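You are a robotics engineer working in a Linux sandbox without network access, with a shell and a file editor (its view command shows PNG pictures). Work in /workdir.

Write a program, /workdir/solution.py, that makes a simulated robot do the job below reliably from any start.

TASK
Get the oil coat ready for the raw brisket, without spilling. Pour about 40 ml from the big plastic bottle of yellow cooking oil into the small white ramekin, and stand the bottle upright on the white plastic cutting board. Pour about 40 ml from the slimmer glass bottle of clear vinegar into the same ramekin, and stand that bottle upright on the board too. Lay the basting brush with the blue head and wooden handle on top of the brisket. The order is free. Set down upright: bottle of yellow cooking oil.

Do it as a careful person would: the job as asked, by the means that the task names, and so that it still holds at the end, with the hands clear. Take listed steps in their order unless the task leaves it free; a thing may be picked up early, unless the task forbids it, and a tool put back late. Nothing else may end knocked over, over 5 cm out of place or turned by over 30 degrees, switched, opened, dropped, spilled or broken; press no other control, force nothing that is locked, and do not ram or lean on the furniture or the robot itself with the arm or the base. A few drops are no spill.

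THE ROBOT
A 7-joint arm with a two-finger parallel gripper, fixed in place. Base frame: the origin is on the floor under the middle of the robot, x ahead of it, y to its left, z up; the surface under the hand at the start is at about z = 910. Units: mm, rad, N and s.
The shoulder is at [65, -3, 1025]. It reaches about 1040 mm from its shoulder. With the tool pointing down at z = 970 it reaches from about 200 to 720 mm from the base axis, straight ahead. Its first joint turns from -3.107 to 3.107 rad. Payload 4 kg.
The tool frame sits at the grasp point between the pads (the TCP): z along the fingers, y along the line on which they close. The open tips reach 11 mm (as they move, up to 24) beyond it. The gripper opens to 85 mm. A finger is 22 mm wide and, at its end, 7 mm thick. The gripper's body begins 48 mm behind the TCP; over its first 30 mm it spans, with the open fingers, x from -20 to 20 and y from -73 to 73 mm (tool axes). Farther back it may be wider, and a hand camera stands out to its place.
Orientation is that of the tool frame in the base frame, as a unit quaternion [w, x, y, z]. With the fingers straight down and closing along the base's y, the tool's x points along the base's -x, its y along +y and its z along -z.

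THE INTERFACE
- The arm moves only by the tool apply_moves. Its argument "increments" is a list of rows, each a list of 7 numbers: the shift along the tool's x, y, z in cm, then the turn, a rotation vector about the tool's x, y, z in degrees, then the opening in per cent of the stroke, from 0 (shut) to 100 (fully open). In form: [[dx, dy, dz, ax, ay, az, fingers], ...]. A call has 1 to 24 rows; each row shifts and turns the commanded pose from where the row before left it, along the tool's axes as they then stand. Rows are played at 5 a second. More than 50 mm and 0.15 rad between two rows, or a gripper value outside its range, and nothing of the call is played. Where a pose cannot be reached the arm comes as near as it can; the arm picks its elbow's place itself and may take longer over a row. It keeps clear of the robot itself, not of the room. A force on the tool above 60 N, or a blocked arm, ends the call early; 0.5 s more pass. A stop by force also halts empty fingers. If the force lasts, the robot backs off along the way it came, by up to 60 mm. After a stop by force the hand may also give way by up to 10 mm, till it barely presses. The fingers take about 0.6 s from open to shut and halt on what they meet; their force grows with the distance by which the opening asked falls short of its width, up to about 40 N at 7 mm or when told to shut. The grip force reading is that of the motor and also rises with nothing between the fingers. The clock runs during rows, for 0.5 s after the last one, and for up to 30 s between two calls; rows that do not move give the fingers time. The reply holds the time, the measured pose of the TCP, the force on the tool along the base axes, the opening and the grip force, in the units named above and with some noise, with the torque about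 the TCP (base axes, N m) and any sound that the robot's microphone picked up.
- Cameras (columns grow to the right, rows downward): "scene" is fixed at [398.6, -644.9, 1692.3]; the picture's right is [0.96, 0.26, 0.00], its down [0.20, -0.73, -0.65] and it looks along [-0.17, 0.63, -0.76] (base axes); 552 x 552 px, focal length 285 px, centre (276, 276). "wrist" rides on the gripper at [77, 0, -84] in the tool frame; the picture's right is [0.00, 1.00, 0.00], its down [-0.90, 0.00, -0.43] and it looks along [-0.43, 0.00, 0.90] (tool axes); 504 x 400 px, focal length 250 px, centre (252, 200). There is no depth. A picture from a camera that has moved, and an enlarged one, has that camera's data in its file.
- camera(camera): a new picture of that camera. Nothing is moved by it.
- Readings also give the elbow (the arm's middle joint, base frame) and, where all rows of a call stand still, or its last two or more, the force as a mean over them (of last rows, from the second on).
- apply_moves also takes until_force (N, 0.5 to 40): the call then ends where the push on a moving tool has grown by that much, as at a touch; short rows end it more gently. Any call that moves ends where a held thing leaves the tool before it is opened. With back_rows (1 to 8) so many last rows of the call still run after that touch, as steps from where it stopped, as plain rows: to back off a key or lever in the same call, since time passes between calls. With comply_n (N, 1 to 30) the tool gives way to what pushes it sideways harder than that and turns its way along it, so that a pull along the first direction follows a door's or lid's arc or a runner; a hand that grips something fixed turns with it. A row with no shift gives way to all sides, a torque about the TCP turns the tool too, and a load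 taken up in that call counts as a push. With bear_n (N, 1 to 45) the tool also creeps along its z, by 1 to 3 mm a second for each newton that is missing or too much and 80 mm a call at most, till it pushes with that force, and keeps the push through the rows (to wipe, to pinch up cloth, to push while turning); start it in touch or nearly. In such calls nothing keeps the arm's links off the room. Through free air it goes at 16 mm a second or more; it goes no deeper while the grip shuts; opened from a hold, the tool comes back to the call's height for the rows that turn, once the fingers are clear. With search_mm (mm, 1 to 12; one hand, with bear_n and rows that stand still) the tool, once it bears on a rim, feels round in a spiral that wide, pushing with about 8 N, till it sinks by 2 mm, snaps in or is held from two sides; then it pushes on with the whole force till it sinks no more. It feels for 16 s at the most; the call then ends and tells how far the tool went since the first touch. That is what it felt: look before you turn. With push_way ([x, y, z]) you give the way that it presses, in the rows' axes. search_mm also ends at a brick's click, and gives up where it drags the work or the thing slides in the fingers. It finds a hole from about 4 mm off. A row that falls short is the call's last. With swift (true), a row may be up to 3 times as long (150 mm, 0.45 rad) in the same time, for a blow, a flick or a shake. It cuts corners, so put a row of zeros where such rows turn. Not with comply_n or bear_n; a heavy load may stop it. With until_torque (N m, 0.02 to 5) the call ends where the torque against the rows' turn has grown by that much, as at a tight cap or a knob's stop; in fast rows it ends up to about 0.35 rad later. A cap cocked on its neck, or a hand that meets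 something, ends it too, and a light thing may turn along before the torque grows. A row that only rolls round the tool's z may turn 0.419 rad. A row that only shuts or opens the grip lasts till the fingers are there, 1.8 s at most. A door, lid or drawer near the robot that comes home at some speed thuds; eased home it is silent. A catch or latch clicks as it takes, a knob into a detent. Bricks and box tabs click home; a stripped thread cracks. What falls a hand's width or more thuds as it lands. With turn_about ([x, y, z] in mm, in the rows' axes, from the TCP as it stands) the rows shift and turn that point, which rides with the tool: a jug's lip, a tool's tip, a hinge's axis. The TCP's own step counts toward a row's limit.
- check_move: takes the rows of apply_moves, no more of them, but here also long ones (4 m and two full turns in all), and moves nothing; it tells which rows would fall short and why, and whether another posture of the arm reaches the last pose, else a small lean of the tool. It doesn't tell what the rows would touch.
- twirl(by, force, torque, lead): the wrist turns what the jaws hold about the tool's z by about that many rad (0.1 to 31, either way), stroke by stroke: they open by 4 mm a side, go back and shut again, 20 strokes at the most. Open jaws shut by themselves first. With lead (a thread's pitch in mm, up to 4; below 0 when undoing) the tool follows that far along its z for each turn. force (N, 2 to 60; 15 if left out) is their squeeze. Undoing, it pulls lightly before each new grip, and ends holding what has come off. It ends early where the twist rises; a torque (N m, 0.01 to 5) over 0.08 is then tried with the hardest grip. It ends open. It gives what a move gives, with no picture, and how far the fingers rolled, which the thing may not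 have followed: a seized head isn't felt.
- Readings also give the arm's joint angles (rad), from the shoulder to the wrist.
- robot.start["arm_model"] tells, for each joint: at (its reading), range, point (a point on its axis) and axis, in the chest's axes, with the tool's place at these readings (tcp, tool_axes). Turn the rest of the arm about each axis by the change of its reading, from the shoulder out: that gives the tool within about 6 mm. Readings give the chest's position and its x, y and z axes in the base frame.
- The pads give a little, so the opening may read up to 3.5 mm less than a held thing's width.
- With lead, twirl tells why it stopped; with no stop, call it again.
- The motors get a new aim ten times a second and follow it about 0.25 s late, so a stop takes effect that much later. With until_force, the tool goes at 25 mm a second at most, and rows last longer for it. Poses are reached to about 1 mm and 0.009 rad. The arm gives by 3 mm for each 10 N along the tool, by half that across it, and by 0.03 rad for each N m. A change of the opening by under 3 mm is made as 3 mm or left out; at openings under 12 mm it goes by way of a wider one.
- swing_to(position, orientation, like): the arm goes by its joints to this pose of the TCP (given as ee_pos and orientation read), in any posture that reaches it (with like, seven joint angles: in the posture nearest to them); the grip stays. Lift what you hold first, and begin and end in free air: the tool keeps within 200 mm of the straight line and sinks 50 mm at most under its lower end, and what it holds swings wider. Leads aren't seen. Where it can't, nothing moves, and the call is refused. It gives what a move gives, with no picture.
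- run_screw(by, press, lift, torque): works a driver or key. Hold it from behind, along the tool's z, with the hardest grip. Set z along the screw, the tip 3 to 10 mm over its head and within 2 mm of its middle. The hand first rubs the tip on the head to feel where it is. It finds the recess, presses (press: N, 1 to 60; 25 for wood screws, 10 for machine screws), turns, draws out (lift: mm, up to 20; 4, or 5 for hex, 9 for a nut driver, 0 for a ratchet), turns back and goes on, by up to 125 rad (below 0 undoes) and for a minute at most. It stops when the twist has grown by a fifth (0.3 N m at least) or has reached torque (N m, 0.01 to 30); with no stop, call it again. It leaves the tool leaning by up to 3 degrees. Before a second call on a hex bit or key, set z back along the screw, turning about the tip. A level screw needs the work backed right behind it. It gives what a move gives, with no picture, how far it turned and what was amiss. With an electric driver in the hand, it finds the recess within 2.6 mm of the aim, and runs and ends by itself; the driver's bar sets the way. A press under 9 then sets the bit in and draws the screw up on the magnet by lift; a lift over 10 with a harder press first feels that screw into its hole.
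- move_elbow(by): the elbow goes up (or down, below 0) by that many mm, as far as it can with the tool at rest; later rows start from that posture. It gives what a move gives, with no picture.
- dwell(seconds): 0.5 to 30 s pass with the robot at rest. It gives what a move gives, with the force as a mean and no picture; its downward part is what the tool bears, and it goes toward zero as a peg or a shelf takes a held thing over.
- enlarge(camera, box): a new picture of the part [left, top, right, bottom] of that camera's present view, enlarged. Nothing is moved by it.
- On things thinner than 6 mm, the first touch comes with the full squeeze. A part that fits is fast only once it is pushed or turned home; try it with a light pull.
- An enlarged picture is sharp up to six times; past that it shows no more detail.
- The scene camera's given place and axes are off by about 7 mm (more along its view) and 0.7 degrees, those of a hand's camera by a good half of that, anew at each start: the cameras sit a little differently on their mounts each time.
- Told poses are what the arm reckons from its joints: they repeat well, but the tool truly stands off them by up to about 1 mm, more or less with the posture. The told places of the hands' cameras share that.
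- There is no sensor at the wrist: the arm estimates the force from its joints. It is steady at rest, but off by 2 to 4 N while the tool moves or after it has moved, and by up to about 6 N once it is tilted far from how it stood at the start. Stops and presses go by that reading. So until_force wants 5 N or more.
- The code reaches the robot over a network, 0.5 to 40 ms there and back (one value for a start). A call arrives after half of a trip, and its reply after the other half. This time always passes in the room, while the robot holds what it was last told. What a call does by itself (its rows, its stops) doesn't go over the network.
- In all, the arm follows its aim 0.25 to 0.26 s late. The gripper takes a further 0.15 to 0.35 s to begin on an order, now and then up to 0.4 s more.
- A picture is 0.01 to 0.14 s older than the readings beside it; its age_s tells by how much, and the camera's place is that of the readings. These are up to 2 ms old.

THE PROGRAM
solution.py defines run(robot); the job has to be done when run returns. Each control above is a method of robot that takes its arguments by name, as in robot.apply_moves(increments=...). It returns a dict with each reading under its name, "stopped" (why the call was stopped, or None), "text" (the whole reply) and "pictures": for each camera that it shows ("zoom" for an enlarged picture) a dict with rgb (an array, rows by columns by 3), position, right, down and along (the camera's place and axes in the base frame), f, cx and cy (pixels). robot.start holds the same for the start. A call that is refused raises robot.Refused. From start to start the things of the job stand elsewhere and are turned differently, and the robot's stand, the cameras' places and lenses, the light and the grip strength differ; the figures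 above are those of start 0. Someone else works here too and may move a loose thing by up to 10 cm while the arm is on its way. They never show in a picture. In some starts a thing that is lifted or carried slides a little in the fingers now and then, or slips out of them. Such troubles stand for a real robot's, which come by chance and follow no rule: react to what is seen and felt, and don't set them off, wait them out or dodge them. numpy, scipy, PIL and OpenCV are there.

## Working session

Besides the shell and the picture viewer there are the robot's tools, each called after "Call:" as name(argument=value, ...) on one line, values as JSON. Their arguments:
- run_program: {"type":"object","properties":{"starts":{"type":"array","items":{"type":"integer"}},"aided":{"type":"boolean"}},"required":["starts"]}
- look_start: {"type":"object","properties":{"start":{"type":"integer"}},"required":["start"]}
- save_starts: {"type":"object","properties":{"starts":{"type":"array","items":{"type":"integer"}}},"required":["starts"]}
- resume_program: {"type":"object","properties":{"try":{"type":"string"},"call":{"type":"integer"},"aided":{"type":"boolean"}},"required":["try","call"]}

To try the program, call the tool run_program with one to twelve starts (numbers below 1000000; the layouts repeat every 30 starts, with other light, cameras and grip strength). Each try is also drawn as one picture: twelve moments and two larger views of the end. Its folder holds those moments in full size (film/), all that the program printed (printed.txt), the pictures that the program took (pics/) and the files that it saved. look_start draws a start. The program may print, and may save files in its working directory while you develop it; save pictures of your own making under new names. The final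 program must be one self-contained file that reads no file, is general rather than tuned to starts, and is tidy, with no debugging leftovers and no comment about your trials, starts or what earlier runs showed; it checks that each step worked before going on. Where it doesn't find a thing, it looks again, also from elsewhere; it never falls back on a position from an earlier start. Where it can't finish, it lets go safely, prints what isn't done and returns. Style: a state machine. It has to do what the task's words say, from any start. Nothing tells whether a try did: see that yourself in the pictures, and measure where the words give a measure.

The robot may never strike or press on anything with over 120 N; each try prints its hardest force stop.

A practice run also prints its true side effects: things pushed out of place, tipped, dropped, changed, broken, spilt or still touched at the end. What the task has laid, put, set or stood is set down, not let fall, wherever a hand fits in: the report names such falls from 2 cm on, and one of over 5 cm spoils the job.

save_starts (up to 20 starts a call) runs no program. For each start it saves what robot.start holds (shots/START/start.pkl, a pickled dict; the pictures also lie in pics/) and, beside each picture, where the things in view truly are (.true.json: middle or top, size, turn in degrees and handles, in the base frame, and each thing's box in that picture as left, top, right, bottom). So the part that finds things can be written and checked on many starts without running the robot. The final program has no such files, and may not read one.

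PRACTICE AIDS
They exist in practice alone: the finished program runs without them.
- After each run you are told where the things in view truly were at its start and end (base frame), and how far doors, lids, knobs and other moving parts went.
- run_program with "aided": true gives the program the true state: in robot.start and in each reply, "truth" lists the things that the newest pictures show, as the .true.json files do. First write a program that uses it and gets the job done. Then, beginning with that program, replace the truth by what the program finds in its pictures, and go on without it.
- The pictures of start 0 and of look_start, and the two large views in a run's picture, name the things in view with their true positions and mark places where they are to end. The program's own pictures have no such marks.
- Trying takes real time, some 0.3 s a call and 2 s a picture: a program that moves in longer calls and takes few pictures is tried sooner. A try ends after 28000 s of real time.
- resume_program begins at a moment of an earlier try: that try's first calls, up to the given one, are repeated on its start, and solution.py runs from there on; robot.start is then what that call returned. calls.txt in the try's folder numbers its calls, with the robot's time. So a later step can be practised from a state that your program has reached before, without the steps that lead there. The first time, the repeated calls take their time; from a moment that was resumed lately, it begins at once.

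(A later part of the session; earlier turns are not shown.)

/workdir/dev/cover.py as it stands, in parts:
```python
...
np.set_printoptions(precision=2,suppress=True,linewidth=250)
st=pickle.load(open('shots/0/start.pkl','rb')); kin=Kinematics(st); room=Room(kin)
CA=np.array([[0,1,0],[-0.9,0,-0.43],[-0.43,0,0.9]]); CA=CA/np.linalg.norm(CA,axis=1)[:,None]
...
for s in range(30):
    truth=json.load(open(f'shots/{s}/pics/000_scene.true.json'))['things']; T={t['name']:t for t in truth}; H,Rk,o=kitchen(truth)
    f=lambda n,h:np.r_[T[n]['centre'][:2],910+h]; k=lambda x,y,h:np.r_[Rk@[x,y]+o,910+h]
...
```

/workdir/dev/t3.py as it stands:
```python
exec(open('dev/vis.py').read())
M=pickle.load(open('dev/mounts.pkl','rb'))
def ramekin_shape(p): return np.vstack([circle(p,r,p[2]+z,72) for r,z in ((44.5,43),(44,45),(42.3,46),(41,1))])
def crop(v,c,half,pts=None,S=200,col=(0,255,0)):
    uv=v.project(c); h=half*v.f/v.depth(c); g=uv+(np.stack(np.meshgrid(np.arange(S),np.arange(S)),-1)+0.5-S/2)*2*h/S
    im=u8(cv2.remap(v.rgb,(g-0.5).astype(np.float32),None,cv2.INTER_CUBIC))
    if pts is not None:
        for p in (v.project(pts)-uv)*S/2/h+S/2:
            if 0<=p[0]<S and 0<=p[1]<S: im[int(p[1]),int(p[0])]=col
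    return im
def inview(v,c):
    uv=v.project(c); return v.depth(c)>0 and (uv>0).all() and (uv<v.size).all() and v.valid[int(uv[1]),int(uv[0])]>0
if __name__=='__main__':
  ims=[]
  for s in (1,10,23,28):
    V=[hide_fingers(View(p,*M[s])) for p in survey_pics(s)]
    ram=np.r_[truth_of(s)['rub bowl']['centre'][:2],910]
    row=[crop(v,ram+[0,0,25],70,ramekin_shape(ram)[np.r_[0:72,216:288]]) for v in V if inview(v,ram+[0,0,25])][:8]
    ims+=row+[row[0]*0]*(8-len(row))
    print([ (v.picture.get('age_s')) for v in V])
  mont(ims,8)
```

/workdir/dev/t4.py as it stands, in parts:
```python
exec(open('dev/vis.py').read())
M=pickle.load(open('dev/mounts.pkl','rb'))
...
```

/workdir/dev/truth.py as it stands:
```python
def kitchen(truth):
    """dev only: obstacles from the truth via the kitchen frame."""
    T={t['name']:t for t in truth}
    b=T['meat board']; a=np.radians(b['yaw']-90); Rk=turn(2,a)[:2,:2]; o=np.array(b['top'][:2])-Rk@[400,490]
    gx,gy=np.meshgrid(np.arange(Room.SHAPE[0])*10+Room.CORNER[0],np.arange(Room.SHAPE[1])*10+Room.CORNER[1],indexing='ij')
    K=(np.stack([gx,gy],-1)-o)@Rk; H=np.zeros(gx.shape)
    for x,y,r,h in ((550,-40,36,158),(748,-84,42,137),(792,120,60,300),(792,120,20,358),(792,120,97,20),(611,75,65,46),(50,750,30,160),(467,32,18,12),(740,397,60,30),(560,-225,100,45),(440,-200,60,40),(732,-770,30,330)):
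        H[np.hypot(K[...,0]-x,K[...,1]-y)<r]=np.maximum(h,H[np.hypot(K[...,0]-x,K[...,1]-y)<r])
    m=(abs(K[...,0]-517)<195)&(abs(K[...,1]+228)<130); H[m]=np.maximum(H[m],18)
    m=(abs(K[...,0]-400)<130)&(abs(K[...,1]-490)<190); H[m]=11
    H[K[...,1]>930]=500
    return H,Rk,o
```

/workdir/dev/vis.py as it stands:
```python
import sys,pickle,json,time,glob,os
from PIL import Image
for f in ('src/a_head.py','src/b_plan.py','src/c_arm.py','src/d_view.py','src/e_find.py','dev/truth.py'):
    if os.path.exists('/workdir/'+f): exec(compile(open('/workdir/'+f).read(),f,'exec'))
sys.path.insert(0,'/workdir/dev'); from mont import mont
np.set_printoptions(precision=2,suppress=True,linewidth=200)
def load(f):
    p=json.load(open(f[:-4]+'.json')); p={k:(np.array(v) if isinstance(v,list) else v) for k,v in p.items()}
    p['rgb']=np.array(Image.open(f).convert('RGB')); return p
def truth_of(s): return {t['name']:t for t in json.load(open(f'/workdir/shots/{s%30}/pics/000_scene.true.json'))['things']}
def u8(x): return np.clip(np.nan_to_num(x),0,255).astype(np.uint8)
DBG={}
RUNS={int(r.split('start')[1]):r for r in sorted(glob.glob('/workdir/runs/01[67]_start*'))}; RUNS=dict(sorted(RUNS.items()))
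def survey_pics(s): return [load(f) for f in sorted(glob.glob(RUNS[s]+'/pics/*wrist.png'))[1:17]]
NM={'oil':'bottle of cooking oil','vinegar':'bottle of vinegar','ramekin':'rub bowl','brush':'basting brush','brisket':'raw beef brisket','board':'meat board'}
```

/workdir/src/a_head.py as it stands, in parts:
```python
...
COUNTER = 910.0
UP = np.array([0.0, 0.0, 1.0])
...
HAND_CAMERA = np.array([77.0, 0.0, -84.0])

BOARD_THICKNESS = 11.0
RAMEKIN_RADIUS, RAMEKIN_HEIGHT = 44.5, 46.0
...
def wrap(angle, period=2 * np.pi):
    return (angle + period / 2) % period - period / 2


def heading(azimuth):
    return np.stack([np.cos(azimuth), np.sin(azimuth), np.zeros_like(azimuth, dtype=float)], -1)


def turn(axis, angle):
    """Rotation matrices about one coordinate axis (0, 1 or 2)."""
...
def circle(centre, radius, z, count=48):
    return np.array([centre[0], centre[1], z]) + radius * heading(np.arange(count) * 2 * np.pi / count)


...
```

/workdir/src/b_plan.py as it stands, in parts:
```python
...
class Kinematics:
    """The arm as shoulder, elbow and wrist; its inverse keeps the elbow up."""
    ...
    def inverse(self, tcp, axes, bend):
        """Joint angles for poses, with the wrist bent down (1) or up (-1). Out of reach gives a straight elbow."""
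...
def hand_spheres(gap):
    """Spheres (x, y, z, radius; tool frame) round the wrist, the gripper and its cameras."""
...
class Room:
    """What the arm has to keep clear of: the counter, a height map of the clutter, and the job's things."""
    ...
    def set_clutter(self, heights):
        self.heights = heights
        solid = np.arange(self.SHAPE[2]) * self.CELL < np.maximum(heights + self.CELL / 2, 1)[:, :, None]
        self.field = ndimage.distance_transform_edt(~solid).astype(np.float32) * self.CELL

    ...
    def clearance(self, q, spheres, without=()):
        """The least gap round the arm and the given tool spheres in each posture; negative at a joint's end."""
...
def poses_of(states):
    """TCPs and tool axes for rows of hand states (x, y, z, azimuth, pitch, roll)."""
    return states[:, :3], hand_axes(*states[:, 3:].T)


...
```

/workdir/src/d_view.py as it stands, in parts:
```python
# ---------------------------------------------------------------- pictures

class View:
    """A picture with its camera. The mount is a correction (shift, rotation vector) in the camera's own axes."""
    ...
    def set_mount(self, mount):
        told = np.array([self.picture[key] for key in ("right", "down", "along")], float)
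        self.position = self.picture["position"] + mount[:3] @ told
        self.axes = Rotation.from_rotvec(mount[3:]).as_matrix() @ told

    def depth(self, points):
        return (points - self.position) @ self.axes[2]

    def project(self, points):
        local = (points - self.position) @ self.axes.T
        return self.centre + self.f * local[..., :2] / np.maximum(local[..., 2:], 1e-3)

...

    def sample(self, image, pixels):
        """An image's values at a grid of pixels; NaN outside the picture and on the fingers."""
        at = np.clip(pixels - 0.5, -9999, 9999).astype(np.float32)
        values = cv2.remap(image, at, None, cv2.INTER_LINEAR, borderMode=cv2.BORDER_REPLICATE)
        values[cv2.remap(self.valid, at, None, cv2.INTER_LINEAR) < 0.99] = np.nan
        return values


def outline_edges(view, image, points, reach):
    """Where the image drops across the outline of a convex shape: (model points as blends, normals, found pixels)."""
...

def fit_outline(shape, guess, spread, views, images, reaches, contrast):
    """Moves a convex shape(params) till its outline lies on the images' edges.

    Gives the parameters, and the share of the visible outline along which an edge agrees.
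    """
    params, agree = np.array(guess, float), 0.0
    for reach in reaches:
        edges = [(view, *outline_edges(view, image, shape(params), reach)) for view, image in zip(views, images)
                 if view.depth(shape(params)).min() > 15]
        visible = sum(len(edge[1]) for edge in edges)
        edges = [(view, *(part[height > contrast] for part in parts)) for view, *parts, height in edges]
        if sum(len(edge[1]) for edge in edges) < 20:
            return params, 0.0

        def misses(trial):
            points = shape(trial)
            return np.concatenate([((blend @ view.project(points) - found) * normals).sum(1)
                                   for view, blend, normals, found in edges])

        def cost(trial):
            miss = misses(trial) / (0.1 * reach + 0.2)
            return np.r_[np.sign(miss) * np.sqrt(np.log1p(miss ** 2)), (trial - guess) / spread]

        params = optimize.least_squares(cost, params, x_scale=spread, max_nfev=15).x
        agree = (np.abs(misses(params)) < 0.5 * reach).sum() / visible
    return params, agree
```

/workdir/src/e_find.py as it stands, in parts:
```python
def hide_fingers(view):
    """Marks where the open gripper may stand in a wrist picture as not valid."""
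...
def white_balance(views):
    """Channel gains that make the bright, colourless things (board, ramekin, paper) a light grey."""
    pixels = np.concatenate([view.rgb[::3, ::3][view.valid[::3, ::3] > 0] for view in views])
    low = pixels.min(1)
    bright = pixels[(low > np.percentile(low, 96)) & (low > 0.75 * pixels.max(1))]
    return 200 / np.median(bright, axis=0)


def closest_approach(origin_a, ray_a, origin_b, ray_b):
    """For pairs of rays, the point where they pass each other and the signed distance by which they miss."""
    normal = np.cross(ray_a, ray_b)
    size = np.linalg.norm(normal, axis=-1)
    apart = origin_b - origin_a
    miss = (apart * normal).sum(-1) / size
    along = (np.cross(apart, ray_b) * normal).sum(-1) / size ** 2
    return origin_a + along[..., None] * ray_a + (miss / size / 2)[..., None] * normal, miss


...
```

View /workdir/dev/m.png

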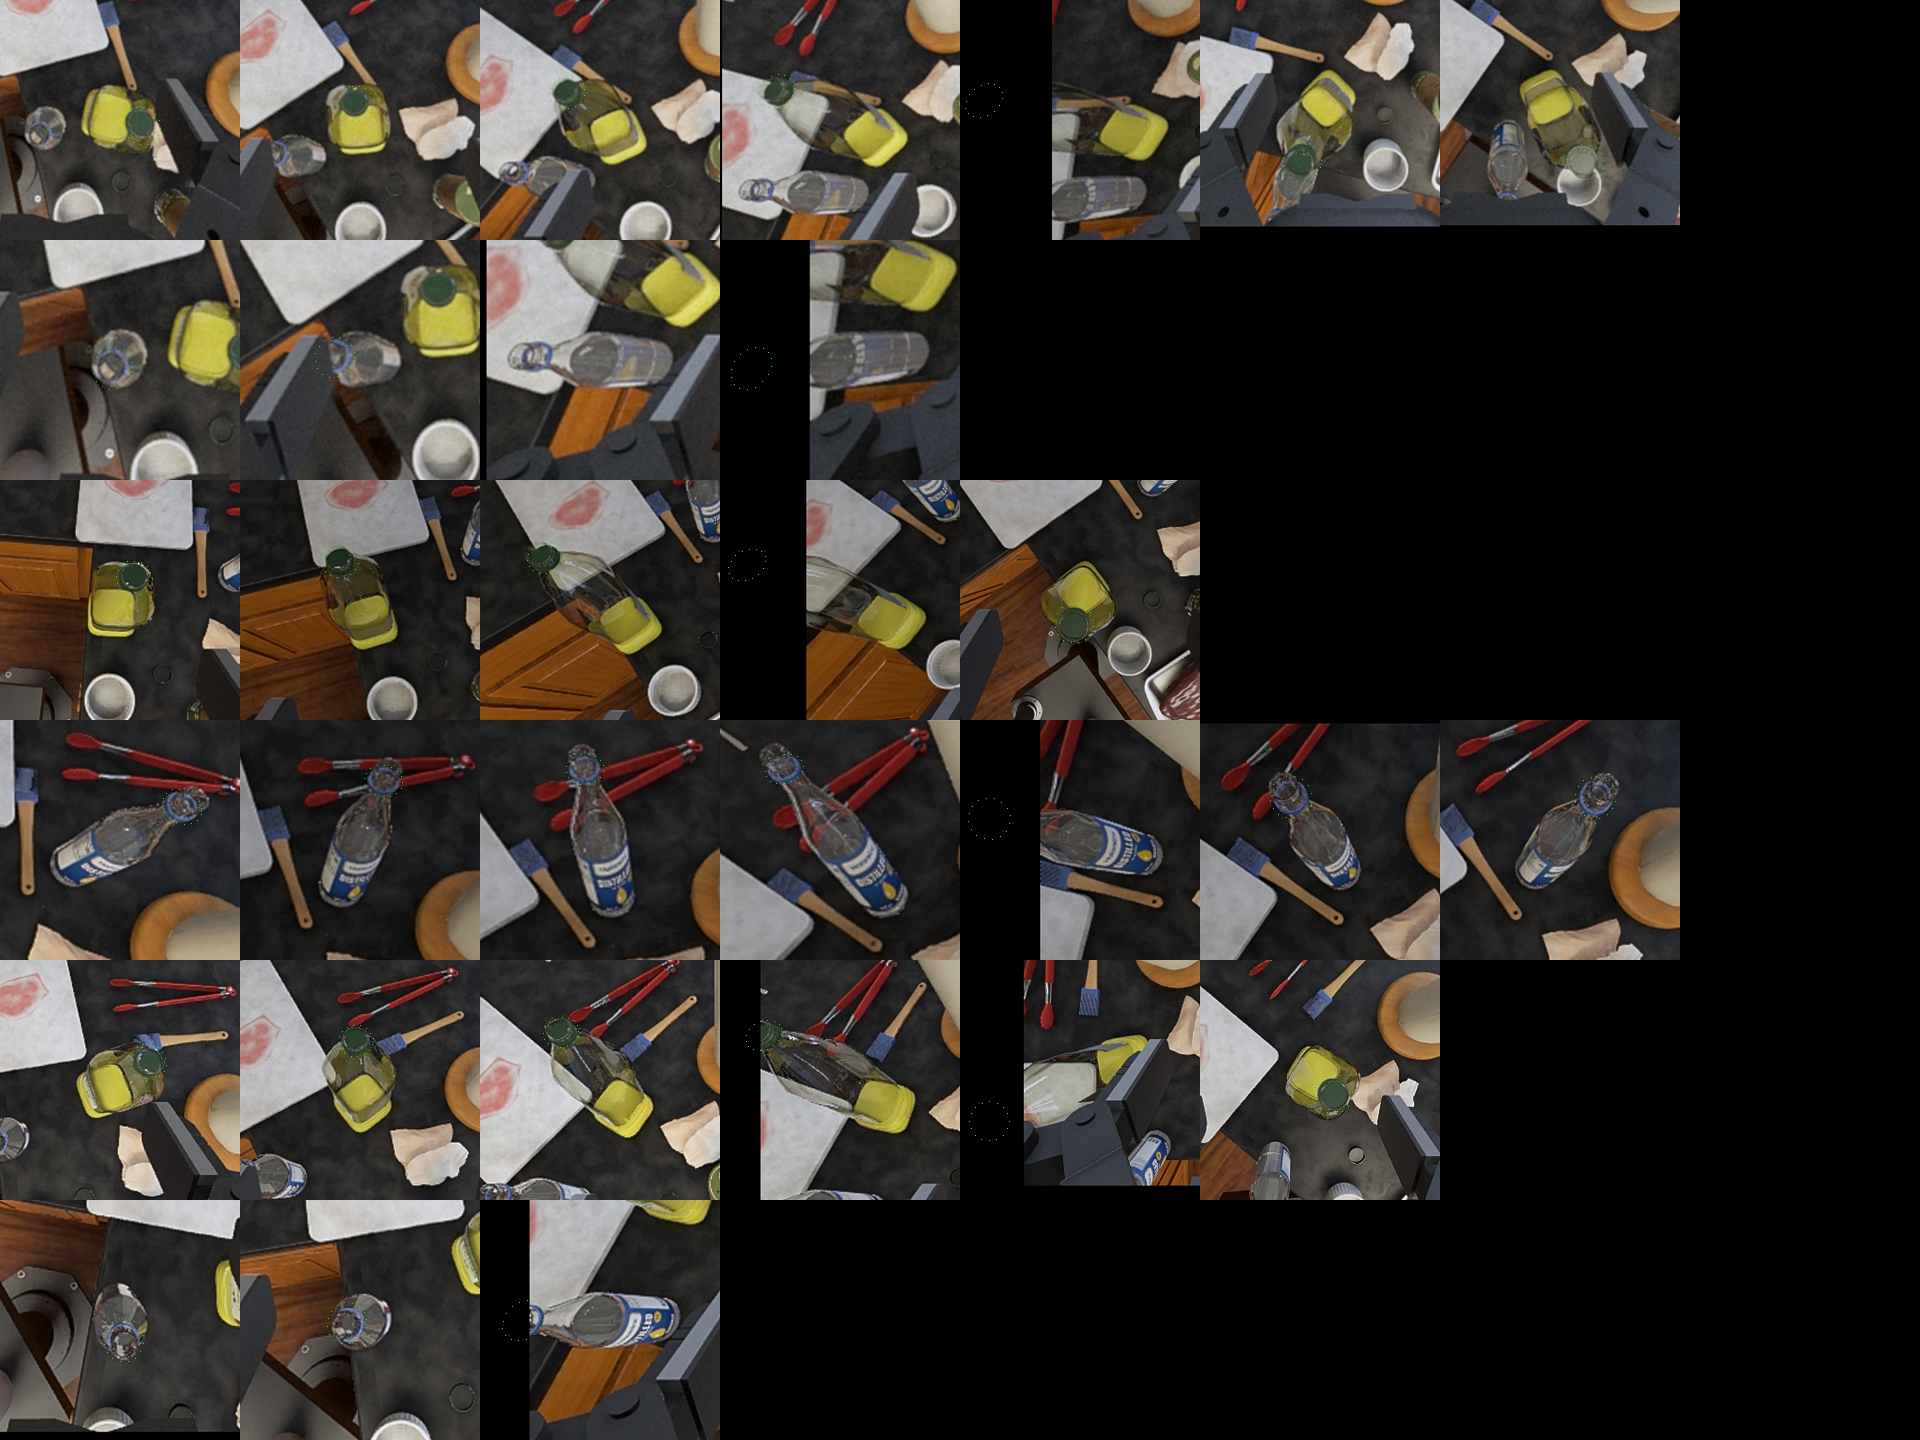

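```bash
cd /workdir; cat > dev/cover3.py <<'E'
exec(open('dev/vis.py').read())
st=pickle.load(open('shots/0/start.pkl','rb')); kin=Kinematics(st); room=Room(kin)
gx,gy=np.meshgrid(*[np.arange(n)*10+c for n,c in zip(Room.SHAPE[:2],Room.CORNER)],indexing='ij')
room.set_clutter(np.where(np.hypot(gx-60,gy)>200,330.,0.))
CA=np.array([[0,1,0],[-0.9,0,-0.43],[-0.43,0,0.9]]); CA=CA/np.linalg.norm(CA,axis=1)[:,None]
mask=hide_fingers(View(st['pictures']['wrist'])).valid; mask=cv2.erode(mask,np.ones((25,25)),borderValue=0)
def seen(tcp,R,P):
    c=tcp+R@HAND_CAMERA; d=(P-c)@(R@CA.T); uv=d[...,:2]/d[...,2:]*250+[252,200]
    ij=np.clip(uv,0,[503,399]).astype(int)
    return (d[...,2]>0)&(mask[ij[...,1],ij[...,0]]>0)
names=['ram','oilbase','oilring','vinbase','vinring','brush','board','meat','salt','towel']
PT=[]
for s in range(30):
    truth=json.load(open(f'shots/{s}/pics/000_scene.true.json'))['things']; T={t['name']:t for t in truth}; H,Rk,o=kitchen(truth)
    f=lambda n,h:np.r_[T[n]['centre'][:2],910+h]; k=lambda x,y,h:np.r_[Rk@[x,y]+o,910+h]
    PT.append([f('rub bowl',46),f('bottle of cooking oil',30),f('bottle of cooking oil',275),f('bottle of vinegar',80),f('bottle of vinegar',217),f('basting brush',8) if 'basting brush' in T else k(550,300,8),k(400,490,11),k(535,-221,45),k(550,-40,158),k(792,120,150)])
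PT=np.array(PT)
d=PT[...,:2]-kin.shoulder[:2]
for i,n in enumerate(names): print(n,np.linalg.norm(d[:,i],axis=1).min().round(),np.linalg.norm(d[:,i],axis=1).max().round(),np.degrees(np.arctan2(d[:,i,1],d[:,i,0])).min().round(),np.degrees(np.arctan2(d[:,i,1],d[:,i,0])).max().round())
def arc(r,z,pitch,off,azs):
    az=np.radians(azs); return np.column_stack([kin.shoulder[:2]+r*heading(az)[:,:2],np.full(len(az),z),az+np.radians(off),np.full(len(az),np.radians(pitch)),0*az])
def rep(tag,S):
    Q=kin.inverse(*poses_of(S),1); c=sum(seen(t,R,PT).astype(int) for t,R in zip(*poses_of(S)))
    print(tag,len(S),'clear',room.clearance(Q,hand_spheres(85)).min().round(),'min',c.min(0),'med',np.median(c,0).astype(int),Q[len(Q)//2])
if __name__=='__main__':
  print(names)
  rep('A',arc(350,1390,50,40,np.arange(75,-86,-20.)))
  rep('B',arc(500,1330,65,0,np.arange(-65,56,20.)))
  for r in (400,470):
    for z in (1340,1400):
      for p in (55,65):
        for off,azs in ((70,np.arange(60,-91,-15.)),(-70,np.arange(-45,106,15.)),(90,np.arange(60,-91,-15.)),(-90,np.arange(-45,106,15.))):
            rep((r,z,p,off),arc(r,z,p,off,azs))
E
python3 dev/cover3.py
```

```text
ram 229.0 421.0 -49.0 45.0
oilbase 400.0 578.0 -41.0 63.0
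oilring 400.0 578.0 -41.0 63.0
vinbase 303.0 709.0 -23.0 67.0
vinring 303.0 709.0 -23.0 67.0
brush 533.0 768.0 -23.0 73.0
board 535.0 795.0 -1.0 95.0
meat 425.0 648.0 -77.0 22.0
salt 408.0 613.0 -60.0 40.0
towel 673.0 861.0 -43.0 53.0
['ram', 'oilbase', 'oilring', 'vinbase', 'vinring', 'brush', 'board', 'meat', 'salt', 'towel']
A 9 clear 36.0 min [1 3 2 1 2 4 3 1 2 2] med [3 4 3 4 3 5 4 4 4 4] [-0.66 -0.05  0.    1.   -0.7   1.86  0.95]
B 7 clear 40.0 min [0 1 0 0 0 1 1 1 1 0] med [2 2 1 1 1 4 3 3 3 3] [-0.09  0.27  0.    0.69  0.    1.74  0.  ]
(400, 1340, 55, 70) 11 clear -30.0 min [1 4 2 3 2 4 3 1 2 1] med [7 7 3 6 5 6 6 5 4 2] [-0.72  0.26  0.    0.77 -0.71  2.07  1.32]
(400, 1340, 55, -70) 11 clear -105.0 min [4 5 2 3 2 3 1 4 3 1] med [7 7 3 6 5 5 4 6 5 2] [ 0.98  0.26  0.    0.77  0.71  2.07 -1.32]
(400, 1340, 55, 90) 11 clear -134.0 min [3 4 2 3 2 3 3 1 2 0] med [8 8 2 8 4 4 4 5 3 2] [-0.68  0.47  0.    0.44 -0.81  2.33  1.45]
(400, 1340, 55, -90) 11 clear -134.0 min [5 4 1 2 1 2 1 3 2 0] med [8 7 2 6 5 4 3 5 3 1] [ 0.94  0.47  0.    0.44  0.81  2.33 -1.45]
(400, 1340, 65, 70) 11 clear -68.0 min [3 4 2 2 2 2 1 2 2 0] med [8 7 2 7 4 3 3 4 3 1] [-0.59  0.31  0.    0.59 -0.53  2.16  1.23]
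(400, 1340, 65, -70) 11 clear -98.0 min [5 4 1 3 1 3 2 1 2 0] med [7 7 2 7 4 3 3 4 3 1] [ 0.86  0.31  0.    0.59  0.53  2.16 -1.23]
(400, 1340, 65, 90) 11 clear -169.0 min [4 3 1 3 2 2 1 1 2 0] med [8 5 2 6 4 3 3 4 2 1] [-0.58  0.51  0.    0.25 -0.65  2.41  1.4 ]
(400, 1340, 65, -90) 11 clear -169.0 min [5 3 1 3 2 2 1 1 2 0] med [8 6 2 6 4 3 3 3 3 1] [ 0.84  0.51  0.    0.25  0.65  2.41 -1.4 ]
(400, 1400, 55, 70) 11 clear -144.0 min [2 4 2 5 3 5 4 1 2 2] med [8 8 4 7 6 6 6 5 5 3] [-0.72  0.49  0.    0.13 -0.93  2.35  0.94]
(400, 1400, 55, -70) 11 clear -144.0 min [4 5 3 4 3 3 1 4 5 2] med [8 7 4 6 6 5 4 6 6 3] [ 0.98  0.49  0.    0.13  0.93  2.35 -0.94]
(400, 1400, 55, 90) 11 clear -206.0 min [3 4 2 3 3 3 3 1 2 1] med [9 9 3 8 6 6 5 5 4 3] [-0.68  0.61  0.    0.   -1.08  2.51  1.08]
(400, 1400, 55, -90) 11 clear -206.0 min [5 5 2 3 3 2 1 3 3 2] med [8 7 3 6 5 5 3 8 4 3] [ 0.94  0.61  0.    0.    1.08  2.51 -1.08]
(400, 1400, 65, 70) 11 clear -191.0 min [3 5 2 3 3 3 2 2 2 1] med [9 8 3 8 6 4 4 5 4 2] [-0.59  0.52  0.    0.   -0.75  2.47  0.93]
(400, 1400, 65, -70) 11 clear -191.0 min [6 6 2 3 3 3 2 2 2 1] med [9 8 3 7 6 4 4 6 4 3] [ 0.86  0.52  0.    0.    0.75  2.47 -0.93]
(400, 1400, 65, 90) 11 clear -226.0 min [4 3 1 3 2 2 1 1 2 0] med [9 6 2 7 5 3 3 4 3 2] [-0.58  0.57  0.    0.   -0.81  2.56  1.19]
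(400, 1400, 65, -90) 11 clear -226.0 min [6 4 1 3 2 2 1 2 2 0] med [9 6 2 7 4 3 3 4 3 2] [ 0.84  0.57  0.    0.    0.81  2.56 -1.19]
(470, 1340, 55, 70) 11 clear -55.0 min [1 5 2 3 2 3 3 2 3 2] med [4 6 3 6 4 6 5 6 5 3] [-0.65  0.49  0.    0.41 -0.74  2.13  1.16]
(470, 1340, 55, -70) 11 clear -67.0 min [2 4 2 3 2 2 1 4 3 1] med [4 6 4 6 4 5 4 6 5 2] [ 0.91  0.49  0.    0.41  0.74  2.13 -1.16]
(470, 1340, 55, 90) 11 clear -170.0 min [2 5 2 3 2 3 2 1 3 1] med [6 8 3 7 4 4 4 6 4 2] [-0.62  0.72  0.    0.   -0.94  2.42  1.2 ]
(470, 1340, 55, -90) 11 clear -170.0 min [4 4 1 2 2 3 1 3 2 1] med [6 7 3 6 4 4 4 6 4 2] [ 0.88  0.72  0.    0.    0.94  2.42 -1.2 ]
(470, 1340, 65, 70) 11 clear -148.0 min [2 5 1 2 2 3 1 2 2 1] med [5 7 3 6 4 4 3 6 4 2] [-0.54  0.64  0.    0.   -0.64  2.36  1.01]
(470, 1340, 65, -70) 11 clear -148.0 min [3 4 1 2 2 2 1 2 2 1] med [6 7 3 6 4 4 3 6 4 2] [ 0.8   0.64  0.    0.    0.64  2.36 -1.01]
(470, 1340, 65, 90) 11 clear -185.0 min [3 4 1 2 2 2 1 2 2 1] med [6 5 3 5 3 3 3 4 3 2] [-0.53  0.69  0.    0.   -0.7   2.45  1.29]
(470, 1340, 65, -90) 11 clear -185.0 min [5 4 1 2 2 2 2 1 2 1] med [6 6 3 5 3 3 3 4 4 2] [ 0.8   0.69  0.    0.    0.7   2.45 -1.29]
(470, 1400, 55, 70) 11 clear -132.0 min [1 5 3 4 2 5 4 2 3 2] med [5 7 4 6 5 6 6 6 6 3] [-0.65  0.61  0.    0.   -0.9   2.32  0.9 ]
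(470, 1400, 55, -70) 11 clear -132.0 min [3 5 3 3 2 3 1 4 4 2] med [5 7 4 6 5 6 4 7 6 3] [ 0.91  0.61  0.    0.    0.9   2.32 -0.9 ]
(470, 1400, 55, 90) 11 clear -181.0 min [2 5 2 3 2 3 3 1 3 2] med [6 8 4 8 5 6 5 6 5 2] [-0.62  0.67  0.    0.   -0.99  2.44  1.14]
(470, 1400, 55, -90) 11 clear -181.0 min [5 5 2 3 2 3 1 3 3 2] med [7 7 4 6 5 5 4 8 5 3] [ 0.88  0.67  0.    0.    0.99  2.44 -1.14]
(470, 1400, 65, 70) 11 clear -162.0 min [2 6 2 3 2 3 2 2 3 2] med [7 8 4 7 5 4 4 7 5 2] [-0.54  0.59  0.    0.   -0.67  2.4   0.97]
(470, 1400, 65, -70) 11 clear -162.0 min [4 5 2 3 2 3 1 2 3 2] med [7 7 4 7 5 5 4 7 5 3] [ 0.8   0.59  0.    0.    0.67  2.4  -0.97]
(470, 1400, 65, 90) 11 clear -199.0 min [3 5 2 2 2 2 1 2 2 2] med [7 6 3 7 4 3 3 5 4 2] [-0.53  0.64  0.    0.   -0.74  2.49  1.25]
(470, 1400, 65, -90) 11 clear -199.0 min [5 5 3 2 2 2 2 2 2 2] med [7 6 3 6 4 4 3 5 4 2] [ 0.8   0.64  0.    0.    0.74  2.49 -1.25]
```

```bash
cd /workdir; cat > dev/cover4.py <<'E'
exec(open('dev/cover3.py').read().split("if __name__")[0])
import itertools
C=[]
for r,z,p,off in itertools.product((250,280,310,340,370,400,440,480),(1330,1360,1390),(40,45,50,55,60,65),(-75,-60,-45,-30,0,30,45,60,75)):
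    mid=10-off*0.3; S=arc(r,z,p,off,np.arange(-75,76,15.)+mid)
    Q=kin.inverse(*poses_of(S),1); cl=room.clearance(Q,hand_spheres(85)).min()
    if cl<30: continue
    C.append(((r,z,p,off,mid),sum(seen(t,R,PT).astype(int) for t,R in zip(*poses_of(S))),Q[5],cl))
print(len(C)); W=np.array([1,0.5,1,0.5,2,1,1,1,0.7,0.7]); R=[]
for a in C:
    for b in C:
        if a[0][3]>=b[0][3]+45:
            c=a[1]+b[1]; R.append(((np.sqrt(np.minimum(c.min(0),8))*W).sum()+0.3*(np.sqrt(np.minimum(c,9)).mean(0)*W).sum(),a,b))
R.sort(key=lambda x:-x[0])
for sc,a,b in R[:12]: print(round(sc,2),a[0],b[0],(a[1]+b[1]).min(0),a[2][[1,3,5]],b[2][[1,3,5]],a[3].round(),b[3].round())
E
python3 dev/cover4.py | tail -13
```

```text
ram 229.0 421.0 -49.0 45.0
oilbase 400.0 578.0 -41.0 63.0
oilring 400.0 578.0 -41.0 63.0
vinbase 303.0 709.0 -23.0 67.0
vinring 303.0 709.0 -23.0 67.0
brush 533.0 768.0 -23.0 73.0
board 535.0 795.0 -1.0 95.0
meat 425.0 648.0 -77.0 22.0
salt 408.0 613.0 -60.0 40.0
towel 673.0 861.0 -43.0 53.0
70
```

```bash
cd /workdir; sed -i 's/for sc,a,b in R\[:12\]/print(sorted(set(c[0][3] for c in C)))\nfor sc,a,b in R[:12]/; s/>=b\[0\]\[3\]+45/>=b[0][3]/' dev/cover4.py; python3 dev/cover4.py | tail -13; python3 - <<'E'
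exec(open('/workdir/dev/cover3.py').read().split("if __name__")[0].replace("for i,n in enumerate(names): print","if 0: print"))
print(kin.low,kin.high)
for a in ((350,1360,50,-45),(350,1360,45,-45),(400,1340,50,-45),(350,1360,50,45)):
    S=arc(*a,np.arange(-60,106,15.)); Q=kin.inverse(*poses_of(S),1); print(a,room.clearance(Q,hand_spheres(85)),Q[5])
E
```

```text
[30, 45, 60]
30.77 (340, 1330, 60, 45, -3.5) (340, 1390, 45, 45, -3.5) [3 8 6 8 7 9 8 3 5 4] [-0.05  1.11  1.85] [-0.06  1.08  1.89] 33.0 33.0
30.77 (340, 1390, 45, 45, -3.5) (340, 1330, 60, 45, -3.5) [3 8 6 8 7 9 8 3 5 4] [-0.06  1.08  1.89] [-0.05  1.11  1.85] 33.0 33.0
30.23 (340, 1360, 55, 45, -3.5) (340, 1390, 45, 45, -3.5) [3 8 6 8 6 9 8 2 4 6] [-0.04  1.05  1.89] [-0.06  1.08  1.89] 38.0 33.0
30.23 (340, 1390, 45, 45, -3.5) (340, 1360, 55, 45, -3.5) [3 8 6 8 6 9 8 2 4 6] [-0.06  1.08  1.89] [-0.04  1.05  1.89] 33.0 38.0
30.17 (340, 1330, 60, 45, -3.5) (370, 1390, 50, 45, -3.5) [3 8 6 9 6 9 8 3 5 3] [-0.05  1.11  1.85] [0.03 0.92 1.9 ] 33.0 38.0
30.17 (370, 1390, 50, 45, -3.5) (340, 1330, 60, 45, -3.5) [3 8 6 9 6 9 8 3 5 3] [0.03 0.92 1.9 ] [-0.05  1.11  1.85] 38.0 33.0
29.93 (400, 1360, 40, 60, -8.0) (340, 1330, 60, 45, -3.5) [2 8 6 7 6 9 8 3 5 4] [0.14 1.05 1.89] [-0.05  1.11  1.85] 40.0 33.0
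29.82 (340, 1330, 60, 45, -3.5) (370, 1390, 45, 45, -3.5) [3 7 6 7 6 9 8 2 5 4] [-0.05  1.11  1.85] [-0.01  1.03  1.84] 33.0 47.0
29.82 (370, 1390, 45, 45, -3.5) (340, 1330, 60, 45, -3.5) [3 7 6 7 6 9 8 2 5 4] [-0.01  1.03  1.84] [-0.05  1.11  1.85] 47.0 33.0
29.72 (370, 1360, 55, 45, -3.5) (370, 1390, 50, 45, -3.5) [2 8 6 8 6 9 8 2 4 5] [0.02 0.98 1.86] [0.03 0.92 1.9 ] 38.0 38.0
29.72 (370, 1390, 50, 45, -3.5) (370, 1360, 55, 45, -3.5) [2 8 6 8 6 9 8 2 4 5] [0.03 0.92 1.9 ] [0.02 0.98 1.86] 38.0 38.0
29.64 (340, 1330, 60, 45, -3.5) (370, 1360, 45, 45, -3.5) [2 8 6 8 6 9 8 2 5 4] [-0.05  1.11  1.85] [-0.05  1.18  1.77] 33.0 40.0
[-3.05 -2.2  -3.05  0.03 -3.05 -2.04 -3.05] [3.05 2.2  3.05 2.53 3.05 2.04 3.05]
(350, 1360, 50, -45) [  41.79   46.07   51.15   53.24   46.82   30.05    2.84  -31.77  -73.11 -113.5  -108.33  -67.92] [ 0.85 -0.05  0.    1.12  0.71  1.84 -1.1 ]
(350, 1360, 45, -45) [  36.25   43.41   51.51   51.74   41.93   22.63   -4.53  -44.07  -83.82 -126.77  -96.98  -54.94] [ 0.93 -0.08  0.    1.21  0.81  1.8  -1.17]
(400, 1340, 50, -45) [  65.06   63.61   61.75   59.61   55.44   42.11   16.42  -17.61  -56.38 -101.26 -127.45  -81.7 ] [ 0.76  0.02  0.    1.12  0.67  1.73 -1.08]
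(350, 1360, 50, 45) [ 39.74  37.46  36.72  37.6   40.    43.72  48.43  53.75  51.04  38.81  18.06 -11.14] [-0.33 -0.05  0.    1.12 -0.71  1.84  1.1 ]
```

```bash
cd /workdir; cat > dev/cover4.py <<'E'
exec(open('dev/cover3.py').read().split("if __name__")[0].replace("for i,n in enumerate(names): print","if 0: print"))
import itertools
def cnt(S): return sum(seen(t,R,PT).astype(int) for t,R in zip(*poses_of(S)))
A=arc(350,1390,50,40,np.arange(75,-91,-15.)); rep('A',A); a=cnt(A)
R=[];W=np.array([1.5,0.5,1,0.5,2,1,1,1.5,0.7,0.7])
for r,z,p,o1,o2,a0,a1 in itertools.product((340,380,420,460),(1330,1370),(50,55,60),(-75,-60,-45,-30),(0,20,40,60),(-60,-45),(45,60)):
    S=arc(r,z,p,np.linspace(o1,o2,8),np.linspace(a0,a1,8))
    Q=kin.inverse(*poses_of(S),1); cl=room.clearance(Q,hand_spheres(85)).min()
    if cl<33: continue
    c=a+cnt(S); R.append(((np.sqrt(np.minimum(c.min(0),8))*W).sum()+0.3*(np.sqrt(np.minimum(c,9)).mean(0)*W).sum(),(r,z,p,o1,o2,a0,a1),c.min(0),cl))
R.sort(key=lambda x:-x[0])
for r in (340,380,420,460):
    for x in [x for x in R if x[1][0]==r][:3]: print(x)
E
python3 dev/cover4.py
```

```text
A 12 clear 36.0 min [2 5 3 2 3 5 4 2 3 3] med [4 6 4 5 4 6 6 5 5 5] [-0.84 -0.05  0.    1.   -0.7   1.86  0.95]
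(np.float64(33.08421764095879), (340, 1370, 60, -30, 20, -45, 45), array([5, 9, 6, 5, 5, 9, 5, 5, 6, 3]), np.float64(36.70099834149667))
(np.float64(32.96600222045225), (340, 1370, 60, -30, 20, -45, 60), array([ 5,  8,  6,  6,  5, 10,  6,  4,  6,  3]), np.float64(33.24208757953838))
(np.float64(32.919553459435264), (340, 1330, 55, -45, 40, -45, 45), array([5, 8, 5, 5, 5, 9, 6, 5, 6, 3]), np.float64(38.03543442696014))
(np.float64(32.88745606781403), (380, 1370, 60, -30, 0, -60, 45), array([5, 7, 5, 5, 5, 8, 5, 5, 7, 4]), np.float64(33.03057585863874))
(np.float64(32.88419615686605), (380, 1370, 60, -30, 20, -45, 45), array([5, 8, 5, 5, 5, 9, 5, 5, 6, 4]), np.float64(47.53504035307114))
(np.float64(32.80389229864737), (380, 1370, 60, -30, 0, -45, 45), array([5, 7, 5, 5, 5, 8, 5, 5, 6, 4]), np.float64(33.03057585863874))
(np.float64(31.079206247462043), (420, 1370, 60, -30, 20, -45, 45), array([4, 7, 5, 5, 3, 8, 5, 4, 6, 5]), np.float64(51.292964800327354))
(np.float64(30.807890824253118), (420, 1370, 60, -30, 0, -45, 45), array([4, 7, 3, 5, 3, 8, 5, 5, 6, 4]), np.float64(36.19998506712602))
(np.float64(30.716224102625603), (420, 1330, 60, -45, 40, -45, 45), array([4, 7, 5, 4, 3, 8, 5, 4, 6, 4]), np.float64(54.6855156194967))
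(np.float64(29.534932499827125), (460, 1370, 60, -30, 20, -60, 45), array([2, 7, 4, 5, 3, 7, 5, 4, 6, 5]), np.float64(53.59718230720188))
(np.float64(29.5022388341422), (460, 1330, 60, -45, 40, -45, 60), array([2, 7, 5, 3, 3, 8, 6, 4, 5, 4]), np.float64(54.30768163940931))
(np.float64(29.40835626958455), (460, 1370, 55, -45, 40, -60, 45), array([2, 6, 5, 3, 3, 7, 5, 4, 6, 6]), np.float64(41.08409134903665))
```

```bash
cd /workdir; python3 - <<'E'
s=open('src/d_view.py').read()
s=s.replace('''    def sample(self, image, pixels):''','''    def homography(self, z):
        """Maps (x, y, 1) on a level plane to array indices (column, row, 1) in the picture."""
        lens = np.array([[self.f, 0, self.centre[0] - 0.5], [0, self.f, self.centre[1] - 0.5], [0, 0, 1]])
        return lens @ self.axes @ np.column_stack([np.eye(3)[:, :2], z * UP - self.position])

    def sample(self, image, pixels):''')
open('src/d_view.py','w').write(s)
E
cat >> src/e_find.py <<'E'


class Chart:
    """The counter seen from above, put together from several views. Arrays are indexed by x, then y."""

    def __init__(self, views, cell, corner=Room.CORNER[:2], size=np.multiply(Room.SHAPE[:2], Room.CELL)):
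        self.views, self.cell, self.corner = views, cell, np.asarray(corner)
        self.shape = tuple(int(side / cell) for side in size)

    def mean(self, colour, height):
        """A colour score on a level plane, averaged over the views; what only few of them see counts less."""
        grid = np.array([[0, self.cell, self.corner[0]], [self.cell, 0, self.corner[1]], [0, 0, 1]])
        total = 0.0
        for view in self.views:
            layers = np.dstack([colour(view.rgb) * view.valid, view.valid]).astype(np.float32)
            total += cv2.warpPerspective(layers, view.homography(COUNTER + height) @ grid, self.shape[::-1],
                                         flags=cv2.INTER_LINEAR | cv2.WARP_INVERSE_MAP)
        return total[..., 0] / (total[..., 1] + 0.7)

    def place(self, index):
        return self.corner + self.cell * np.asarray(index)
E
cat > dev/t6.py <<'E'
exec(open('dev/t3.py').read().split("if __name__")[0])
for s in RUNS:
    V=[hide_fingers(View(p,*M[s])) for p in survey_pics(s)]; T=truth_of(s)
    def col(P):
        c=np.array([v.sample(v.rgb,v.project(P[None]))[0] for v in V]).reshape(-1,3); return np.nanpercentile(c,50,axis=0).astype(int)
    f=lambda n,h:np.r_[T[NM[n]]['centre'][:2],910+h]
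    H,Rk,o=kitchen(list(T.values())); k=lambda x,y,h:np.r_[Rk@[x,y]+o,910+h]
    d=heading(np.radians(T[NM['brush']]['yaw'])) if NM['brush'] in T else None
    print(s,'oil',col(circle(f('oil',0),20,930)),'cap',col(circle(f('oil',0),10,910+280)),'vring',col(circle(f('vinegar',0),14,910+217)),'meat',col(circle(k(535,-221,0),40,955)),'board',col(circle(k(400,490,0),100,921)),
      *(['brush',col(circle(f('brush',0)+80*d,6,918)),col(circle(f('brush',0)-60*d,3,918))] if d is not None else []),'counter',col(circle(k(680,560,0),40,910)))
E
python3 dev/t6.py 2>&1 | grep -v Warn
```

```text
1 oil [172 162  57] cap [49 66 50] vring [122 121 128] meat [156 120 112] board [192 193 192] brush [ 77  83 106] [149 116  78] counter [39 40 41]
2 oil [165 155  61] cap [54 71 56] vring [100 102 122] meat [150 115 107] board [190 190 190] brush [ 70  81 111] [169 139  99] counter [40 40 41]
4 oil [176 165  56] cap [42 58 43] vring [82 82 99] meat [149 113 108] board [176 175 175] brush [64 70 91] [131 103  71] counter [33 32 33]
7 oil [175 166  63] cap [47 64 48] vring [104 106 122] meat [149 115 109] board [176 176 176] brush [68 75 99] [138 110  75] counter [40 40 41]
10 oil [167 158  57] cap [46 61 45] vring [ 95  95 109] meat [142 105  98] board [182 183 184] brush [67 75 98] [138 103  67] counter [38 39 40]
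15 oil [184 173  68] cap [55 74 55] vring [111 114 128] meat [153 119 115] board [191 191 191] brush [ 72  79 107] [161 125  85] counter [41 41 42]
16 oil [164 156  61] cap [47 65 49] vring [102 102 115] meat [140 107 101] board [177 177 178] brush [ 67  78 109] [148 116  79] counter [38 38 38]
20 oil [141 134  68] cap [51 65 49] vring [ 99 102 115] meat [139 106 101] board [186 186 185] brush [ 70  80 113] [164 134  95] counter [39 38 38]
21 oil [147 137  49] cap [39 56 40] vring [ 77  84 112] meat [122  90  85] board [155 154 154] brush [52 59 82] [116  85  53] counter [30 30 30]
23 oil [170 160  62] cap [55 64 53] vring [107 110 122] meat [146 115 113] board [188 188 189] brush [ 71  78 105] [131 106  74] counter [41 41 42]
28 oil [172 162  60] cap [50 62 44] vring [103 103 123] meat [153 114 107] board [183 182 183] brush [ 67  75 101] [148 114  78] counter [38 37 37]
```

```bash
cd /workdir; python3 - <<'E'
s=open('src/d_view.py').read()
s=s[:s.index('def fit_outline(')]+'''def fit_outlines(model, guess, spread, reaches, contrast):
    """Adjusts a model till the outlines of its convex shapes lie on the images' edges.

    model(params) gives a list of (view, image, the shape's points). Returns the parameters, and the share
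    of the visible outlines along which an edge agrees.
    """
    params, agree = np.array(guess, float), 0.0
    for reach in reaches:
        edges, visible = {}, 0
        for index, (view, image, points) in enumerate(model(params)):
            if view.depth(points).min() > 15:
                *parts, height = outline_edges(view, image, points, reach)
                visible += len(height)
                if np.any(height > contrast):
                    edges[index] = [part[height > contrast] for part in parts]
        if sum(len(blend) for blend, _, _ in edges.values()) < 20:
            return params, 0.0

        def misses(trial):
            sights = model(trial)
            return np.concatenate([((blend @ sights[index][0].project(sights[index][2]) - found) * normals).sum(1)
                                   for index, (blend, normals, found) in edges.items()])

        def cost(trial):
            miss = misses(trial) / (0.1 * reach + 0.2)
            return np.r_[np.sign(miss) * np.sqrt(np.log1p(miss ** 2)), (trial - guess) / spread]

        params = optimize.least_squares(cost, params, x_scale=spread, max_nfev=15).x
        agree = (np.abs(misses(params)) < 0.5 * reach).sum() / visible
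    return params, agree
'''
open('src/d_view.py','w').write(s)
s=open('src/e_find.py').read()
a=s.index('def closest_approach'); b=s.index('class Chart')
open('dev/sift_mount.py','w').write(s[a:b])
s=s[:a]+'''def ramp(value, low, high):
    return np.clip((value - low) / (high - low), 0, 1)


def lightness(rgb):
    return rgb.min(-1) / 200


def white(rgb):
    return ramp(rgb.min(-1), 70, 130) * ramp(rgb.min(-1) / (rgb.max(-1) + 1), 0.72, 0.85)


def yellow(rgb):
    red, green, blue = np.moveaxis(rgb, -1, 0)
    return ramp(green - blue, 15, 95) * ramp(green / (red + 1), 0.78, 0.88)


def green(rgb):
    return ramp((rgb[..., 1] - np.maximum(rgb[..., 0], rgb[..., 2])) / (rgb[..., 1] + 20), 0.0, 0.18)


def blue(rgb):
    return ramp((rgb[..., 2] - np.maximum(rgb[..., 0], rgb[..., 1])) / (rgb[..., 2] + 30), 0.0, 0.25)


def wood(rgb):
    red, green, blue = np.moveaxis(rgb, -1, 0)
    return ramp(red - blue, 12, 50) * ramp(green / (red + 1), 0.6, 0.7) * ramp(green / (red + 1), 0.93, 0.87)


def meat(rgb):
    red, green, blue = np.moveaxis(rgb, -1, 0)
    return ramp(red - green, 8, 20) * ramp(red - green - 2.5 * (green - blue), -5, 5) * ramp(green / (red + 1), 0.25, 0.35)


def box(length, width, middle=0.0):
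    return lambda u, v: (np.abs(u - middle) < length / 2) & (np.abs(v) < width / 2)


def ring(inner, outer):
    return lambda u, v: (np.hypot(u, v) >= inner) & (np.hypot(u, v) < outer)


'''+s[b:s.index('    def place(self')]+'''    def places(self):
        return self.corner + self.cell * np.moveaxis(np.indices(self.shape), 0, -1)

    def contrast(self, scores, inside, around, reach, yaw=0.0):
        """At each place, the mean score inside a pattern less that around it."""
        steps = np.arange(-(reach // self.cell), reach // self.cell + 1) * self.cell
        u, v, _ = np.moveaxis(np.stack(np.meshgrid(steps, steps, 0, indexing="ij"), -1)[:, :, 0] @ turn(2, yaw), -1, 0)
        plus = inside(u, v)
        minus = around(u, v) & ~plus
        return cv2.filter2D(scores, -1, plus / plus.sum() - minus / minus.sum(), borderType=cv2.BORDER_CONSTANT)

    def best(self, match, yaws=(0.0,)):
        """(x, y, yaw) where match(yaw) is highest, and that value."""
        peaks = []
        for yaw in yaws:
            scores = match(yaw)
            peaks.append((scores.max(), *(self.corner + self.cell * np.array(np.unravel_index(scores.argmax(), self.shape))), yaw))
        score, *pose = max(peaks)
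        return np.array(pose), score


def rounded_box(x, y, yaw, length, width, corner, heights):
    """Points round a level box with rounded corners, at each of the heights."""
    angles = (np.arange(24) + 0.5) * np.pi / 12
    rim = np.sign(heading(angles)) * [length / 2 - corner, width / 2 - corner, 0] + corner * heading(angles)
    return np.vstack([rim @ turn(2, yaw).T + [x, y, z] for z in heights])


def board_shape(x, y, yaw, bleed):
    return rounded_box(x, y, yaw, BOARD_SIZE[0] + 2 * bleed, BOARD_SIZE[1] + 2 * bleed, 15.0,
                       (COUNTER + 3, COUNTER + BOARD_THICKNESS - 1))


def ramekin_shape(x, y, z, bleed=0.0):
    return np.vstack([circle((x, y), radius + bleed, z + height, 60)
                      for radius, height in ((44.5, 43), (44, 45), (42.3, 46), (41, 1))])


def find_board(views):
    chart = Chart(views, 6.0)
    scores = chart.mean(white, BOARD_THICKNESS)
    return chart.best(lambda yaw: chart.contrast(scores, box(*BOARD_SIZE), box(*(BOARD_SIZE + 60)), 280, yaw),
                      np.radians(np.arange(0, 180, 3)))


def find_ramekin(views):
    chart = Chart(views, 3.0)
    scores = chart.mean(white, RAMEKIN_HEIGHT - 3)
    return chart.best(lambda _: chart.contrast(scores, ring(30, 44), ring(50, 64), 66))


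def calibrate(views, board, ramekin):
    """Fits the wrist camera's mount to the outlines of the board and the ramekin, whose sizes and heights are known."""
    images = [lightness(view.rgb) for view in views]

    def model(params):
        for view in views:
            view.set_mount(params[:6])
        shapes = board_shape(*params[6:9], params[11]), ramekin_shape(*params[9:11], COUNTER, params[12])
        return [(view, image, shape) for view, image in zip(views, images) for shape in shapes]

    spread = np.array([3, 3, 5, 0.005, 0.005, 0.005, 10, 10, 0.05, 10, 10, 1, 1])
    params, agree = fit_outlines(model, np.r_[np.zeros(6), board, ramekin[:2], 1.0, 1.0], spread, (18, 9, 5, 3), 0.1)
    model(params)
    DBG['bleed']=params[11:]
    return params[:6], params[6:9], params[9:11], agree
'''
open('src/e_find.py','w').write(s)
s=open('src/a_head.py').read()
s=s.replace("BOARD_THICKNESS = 11.0","BOARD_SIZE, BOARD_THICKNESS = np.array([380.0, 260.0]), 11.0")
open('src/a_head.py','w').write(s)
E
python3 -c "
import json
for t in json.load(open('shots/0/pics/000_scene.true.json'))['things']: print({k:v for k,v in t.items() if k in ('name','size','yaw','centre','top')})"
cat > dev/t2.py <<'E'
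exec(open('dev/vis.py').read())
M={}
for s in RUNS:
    t0=time.process_time(); pics=survey_pics(s); V=[hide_fingers(View(p)) for p in pics]; T=truth_of(s)
    bal=white_balance(V); V=[hide_fingers(View(p,balance=bal)) for p in pics]
    ram=np.array(T['rub bowl']['centre'][:2]); bd=np.r_[T['meat board']['top'][:2],np.radians(T['meat board']['yaw'])]
    b0,sb=find_board(V); r0,sr=find_ramekin(V); t1=time.process_time()
    m,b,r,ag=calibrate(V,b0,r0); M[s]=(m,bal)
    e=lambda b:np.r_[b[:2]-bd[:2],np.degrees(wrap(b[2]-bd[2],np.pi))]
    print(s,e(b0),round(sb,2),r0[:2]-ram,round(sr,2),'|',m[:3],np.degrees(m[3:]),e(b),r-ram,DBG['bleed'],round(ag,2),round(t1-t0,1),round(time.process_time()-t1,1))
pickle.dump(M,open('dev/mounts.pkl','wb'))
E
python3 dev/t2.py
```

```text
{'name': 'bottle of cooking oil', 'centre': [455.0, 155.0, 1053.0], 'size': [95.0, 95.0, 286.0], 'yaw': -104.0}
{'name': 'rub bowl', 'centre': [366.0, 14.0, 933.0], 'size': [90.0, 88.0, 46.0], 'yaw': 98.0}
{'name': 'meat board', 'top': [400.0, 490.0, 921.0], 'size': [350.0, 234.0], 'yaw': 90.0}
{'name': 'bottle of vinegar', 'centre': [390.0, 263.0, 1026.0], 'size': [66.0, 66.0, 233.0], 'yaw': 90.0}
{'name': 'basting brush', 'centre': [550.0, 300.0, 916.0], 'size': [206.0, 36.0, 11.0], 'yaw': 90.0}
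{'name': 'raw beef brisket', 'centre': [535.0, -221.0, 932.0]}
{'name': 'plastic board', 'centre': [400.0, 490.0, 915.0], 'size': [380.0, 260.0, 11.0], 'yaw': 90.0}
{'name': 'green oil cap', 'centre': [467.0, 32.0, 916.0], 'size': [37.0, 36.0, 12.0], 'yaw': 90.0}
1 [ -2. -11.   0.] 0.72 [ 1. -7.] 0.75 | [-3.82  1.38 -8.26] [0.23 0.01 0.15] [ 0.36 -1.62 -0.16] [-0.12 -1.63] [1.56 2.34] 0.85 1.5 1.4
2 [-9. -1.  0.] 0.77 [-4.  1.] 0.63 | [0.96 0.62 3.04] [-0.44 -0.34  0.05] [-0.04 -0.87 -0.02] [-0.13 -1.09] [0.57 1.51] 0.83 1.6 1.2
4 [1. 1. 0.] 0.68 [ 0. -4.] 0.73 | [ 2.04  4.62 10.16] [-0.16  0.1  -0.29] [ 1.45 -2.46 -0.26] [-1.22 -2.63] [0.19 1.26] 0.92 1.5 1.9
7 [ 4. -4.  0.] 0.75 [ 4. -6.] 0.73 | [-3.47  2.39  1.56] [ 0.26  0.23 -0.16] [-1.73 -0.31 -0.08] [-2.07 -0.38] [0.72 1.66] 0.88 1.5 1.4
10 [-2. -2.  0.] 0.75 [-2. -3.] 0.69 | [-0.45 -2.34 -5.27] [-0.22  0.02 -0.11] [ 4.37  1.01 -0.01] [ 1.41 -2.3 ] [1.8  1.99] 0.8 1.5 1.5
15 [ 6. -4.  0.] 0.76 [ 5. -3.] 0.68 | [-0.06 -1.21 -5.06] [0.17 0.29 0.11] [ 0.6   1.51 -0.01] [0.87 1.11] [1.32 2.01] 0.85 1.5 1.2
16 [  0. -12.   0.] 0.75 [ 1. -6.] 0.67 | [-2.88 -3.69 -7.09] [-0.24 -0.12  0.09] [ 1.83  1.23 -0.03] [ 1.66 -0.47] [1.33 1.76] 0.84 1.5 1.3
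20 [ 2. -6.  0.] 0.75 [ 1. -1.] 0.71 | [ 2.92 -1.98 -6.94] [ 0.13  0.21 -0.28] [1.99 2.06 0.04] [2.34 0.9 ] [0.73 1.59] 0.85 1.5 1.5
21 [-6.  4.  0.] 0.68 [-5. -7.] 0.5 | [-0.6  -3.1  14.46] [ 0.06 -0.2  -0.44] [ 0.37  0.1  -0.12] [-0.61 -0.33] [0.79 1.45] 0.88 1.5 1.4
23 [-10.   6.   0.] 0.71 [-2.  8.] 0.71 | [ 2.85 -2.06 -1.02] [ 0.25 -0.71  0.07] [ 0.93  0.13 -0.07] [1.05 0.92] [0.99 2.06] 0.88 1.5 1.4
28 [-13.   0.   0.] 0.74 [-1.  3.] 0.77 | [ 1.44  1.05 -4.05] [-0.29 -0.48 -0.37] [ 0.5  -1.01 -0.1 ] [0.76 0.11] [0.66 1.5 ] 0.84 1.5 1.6
```

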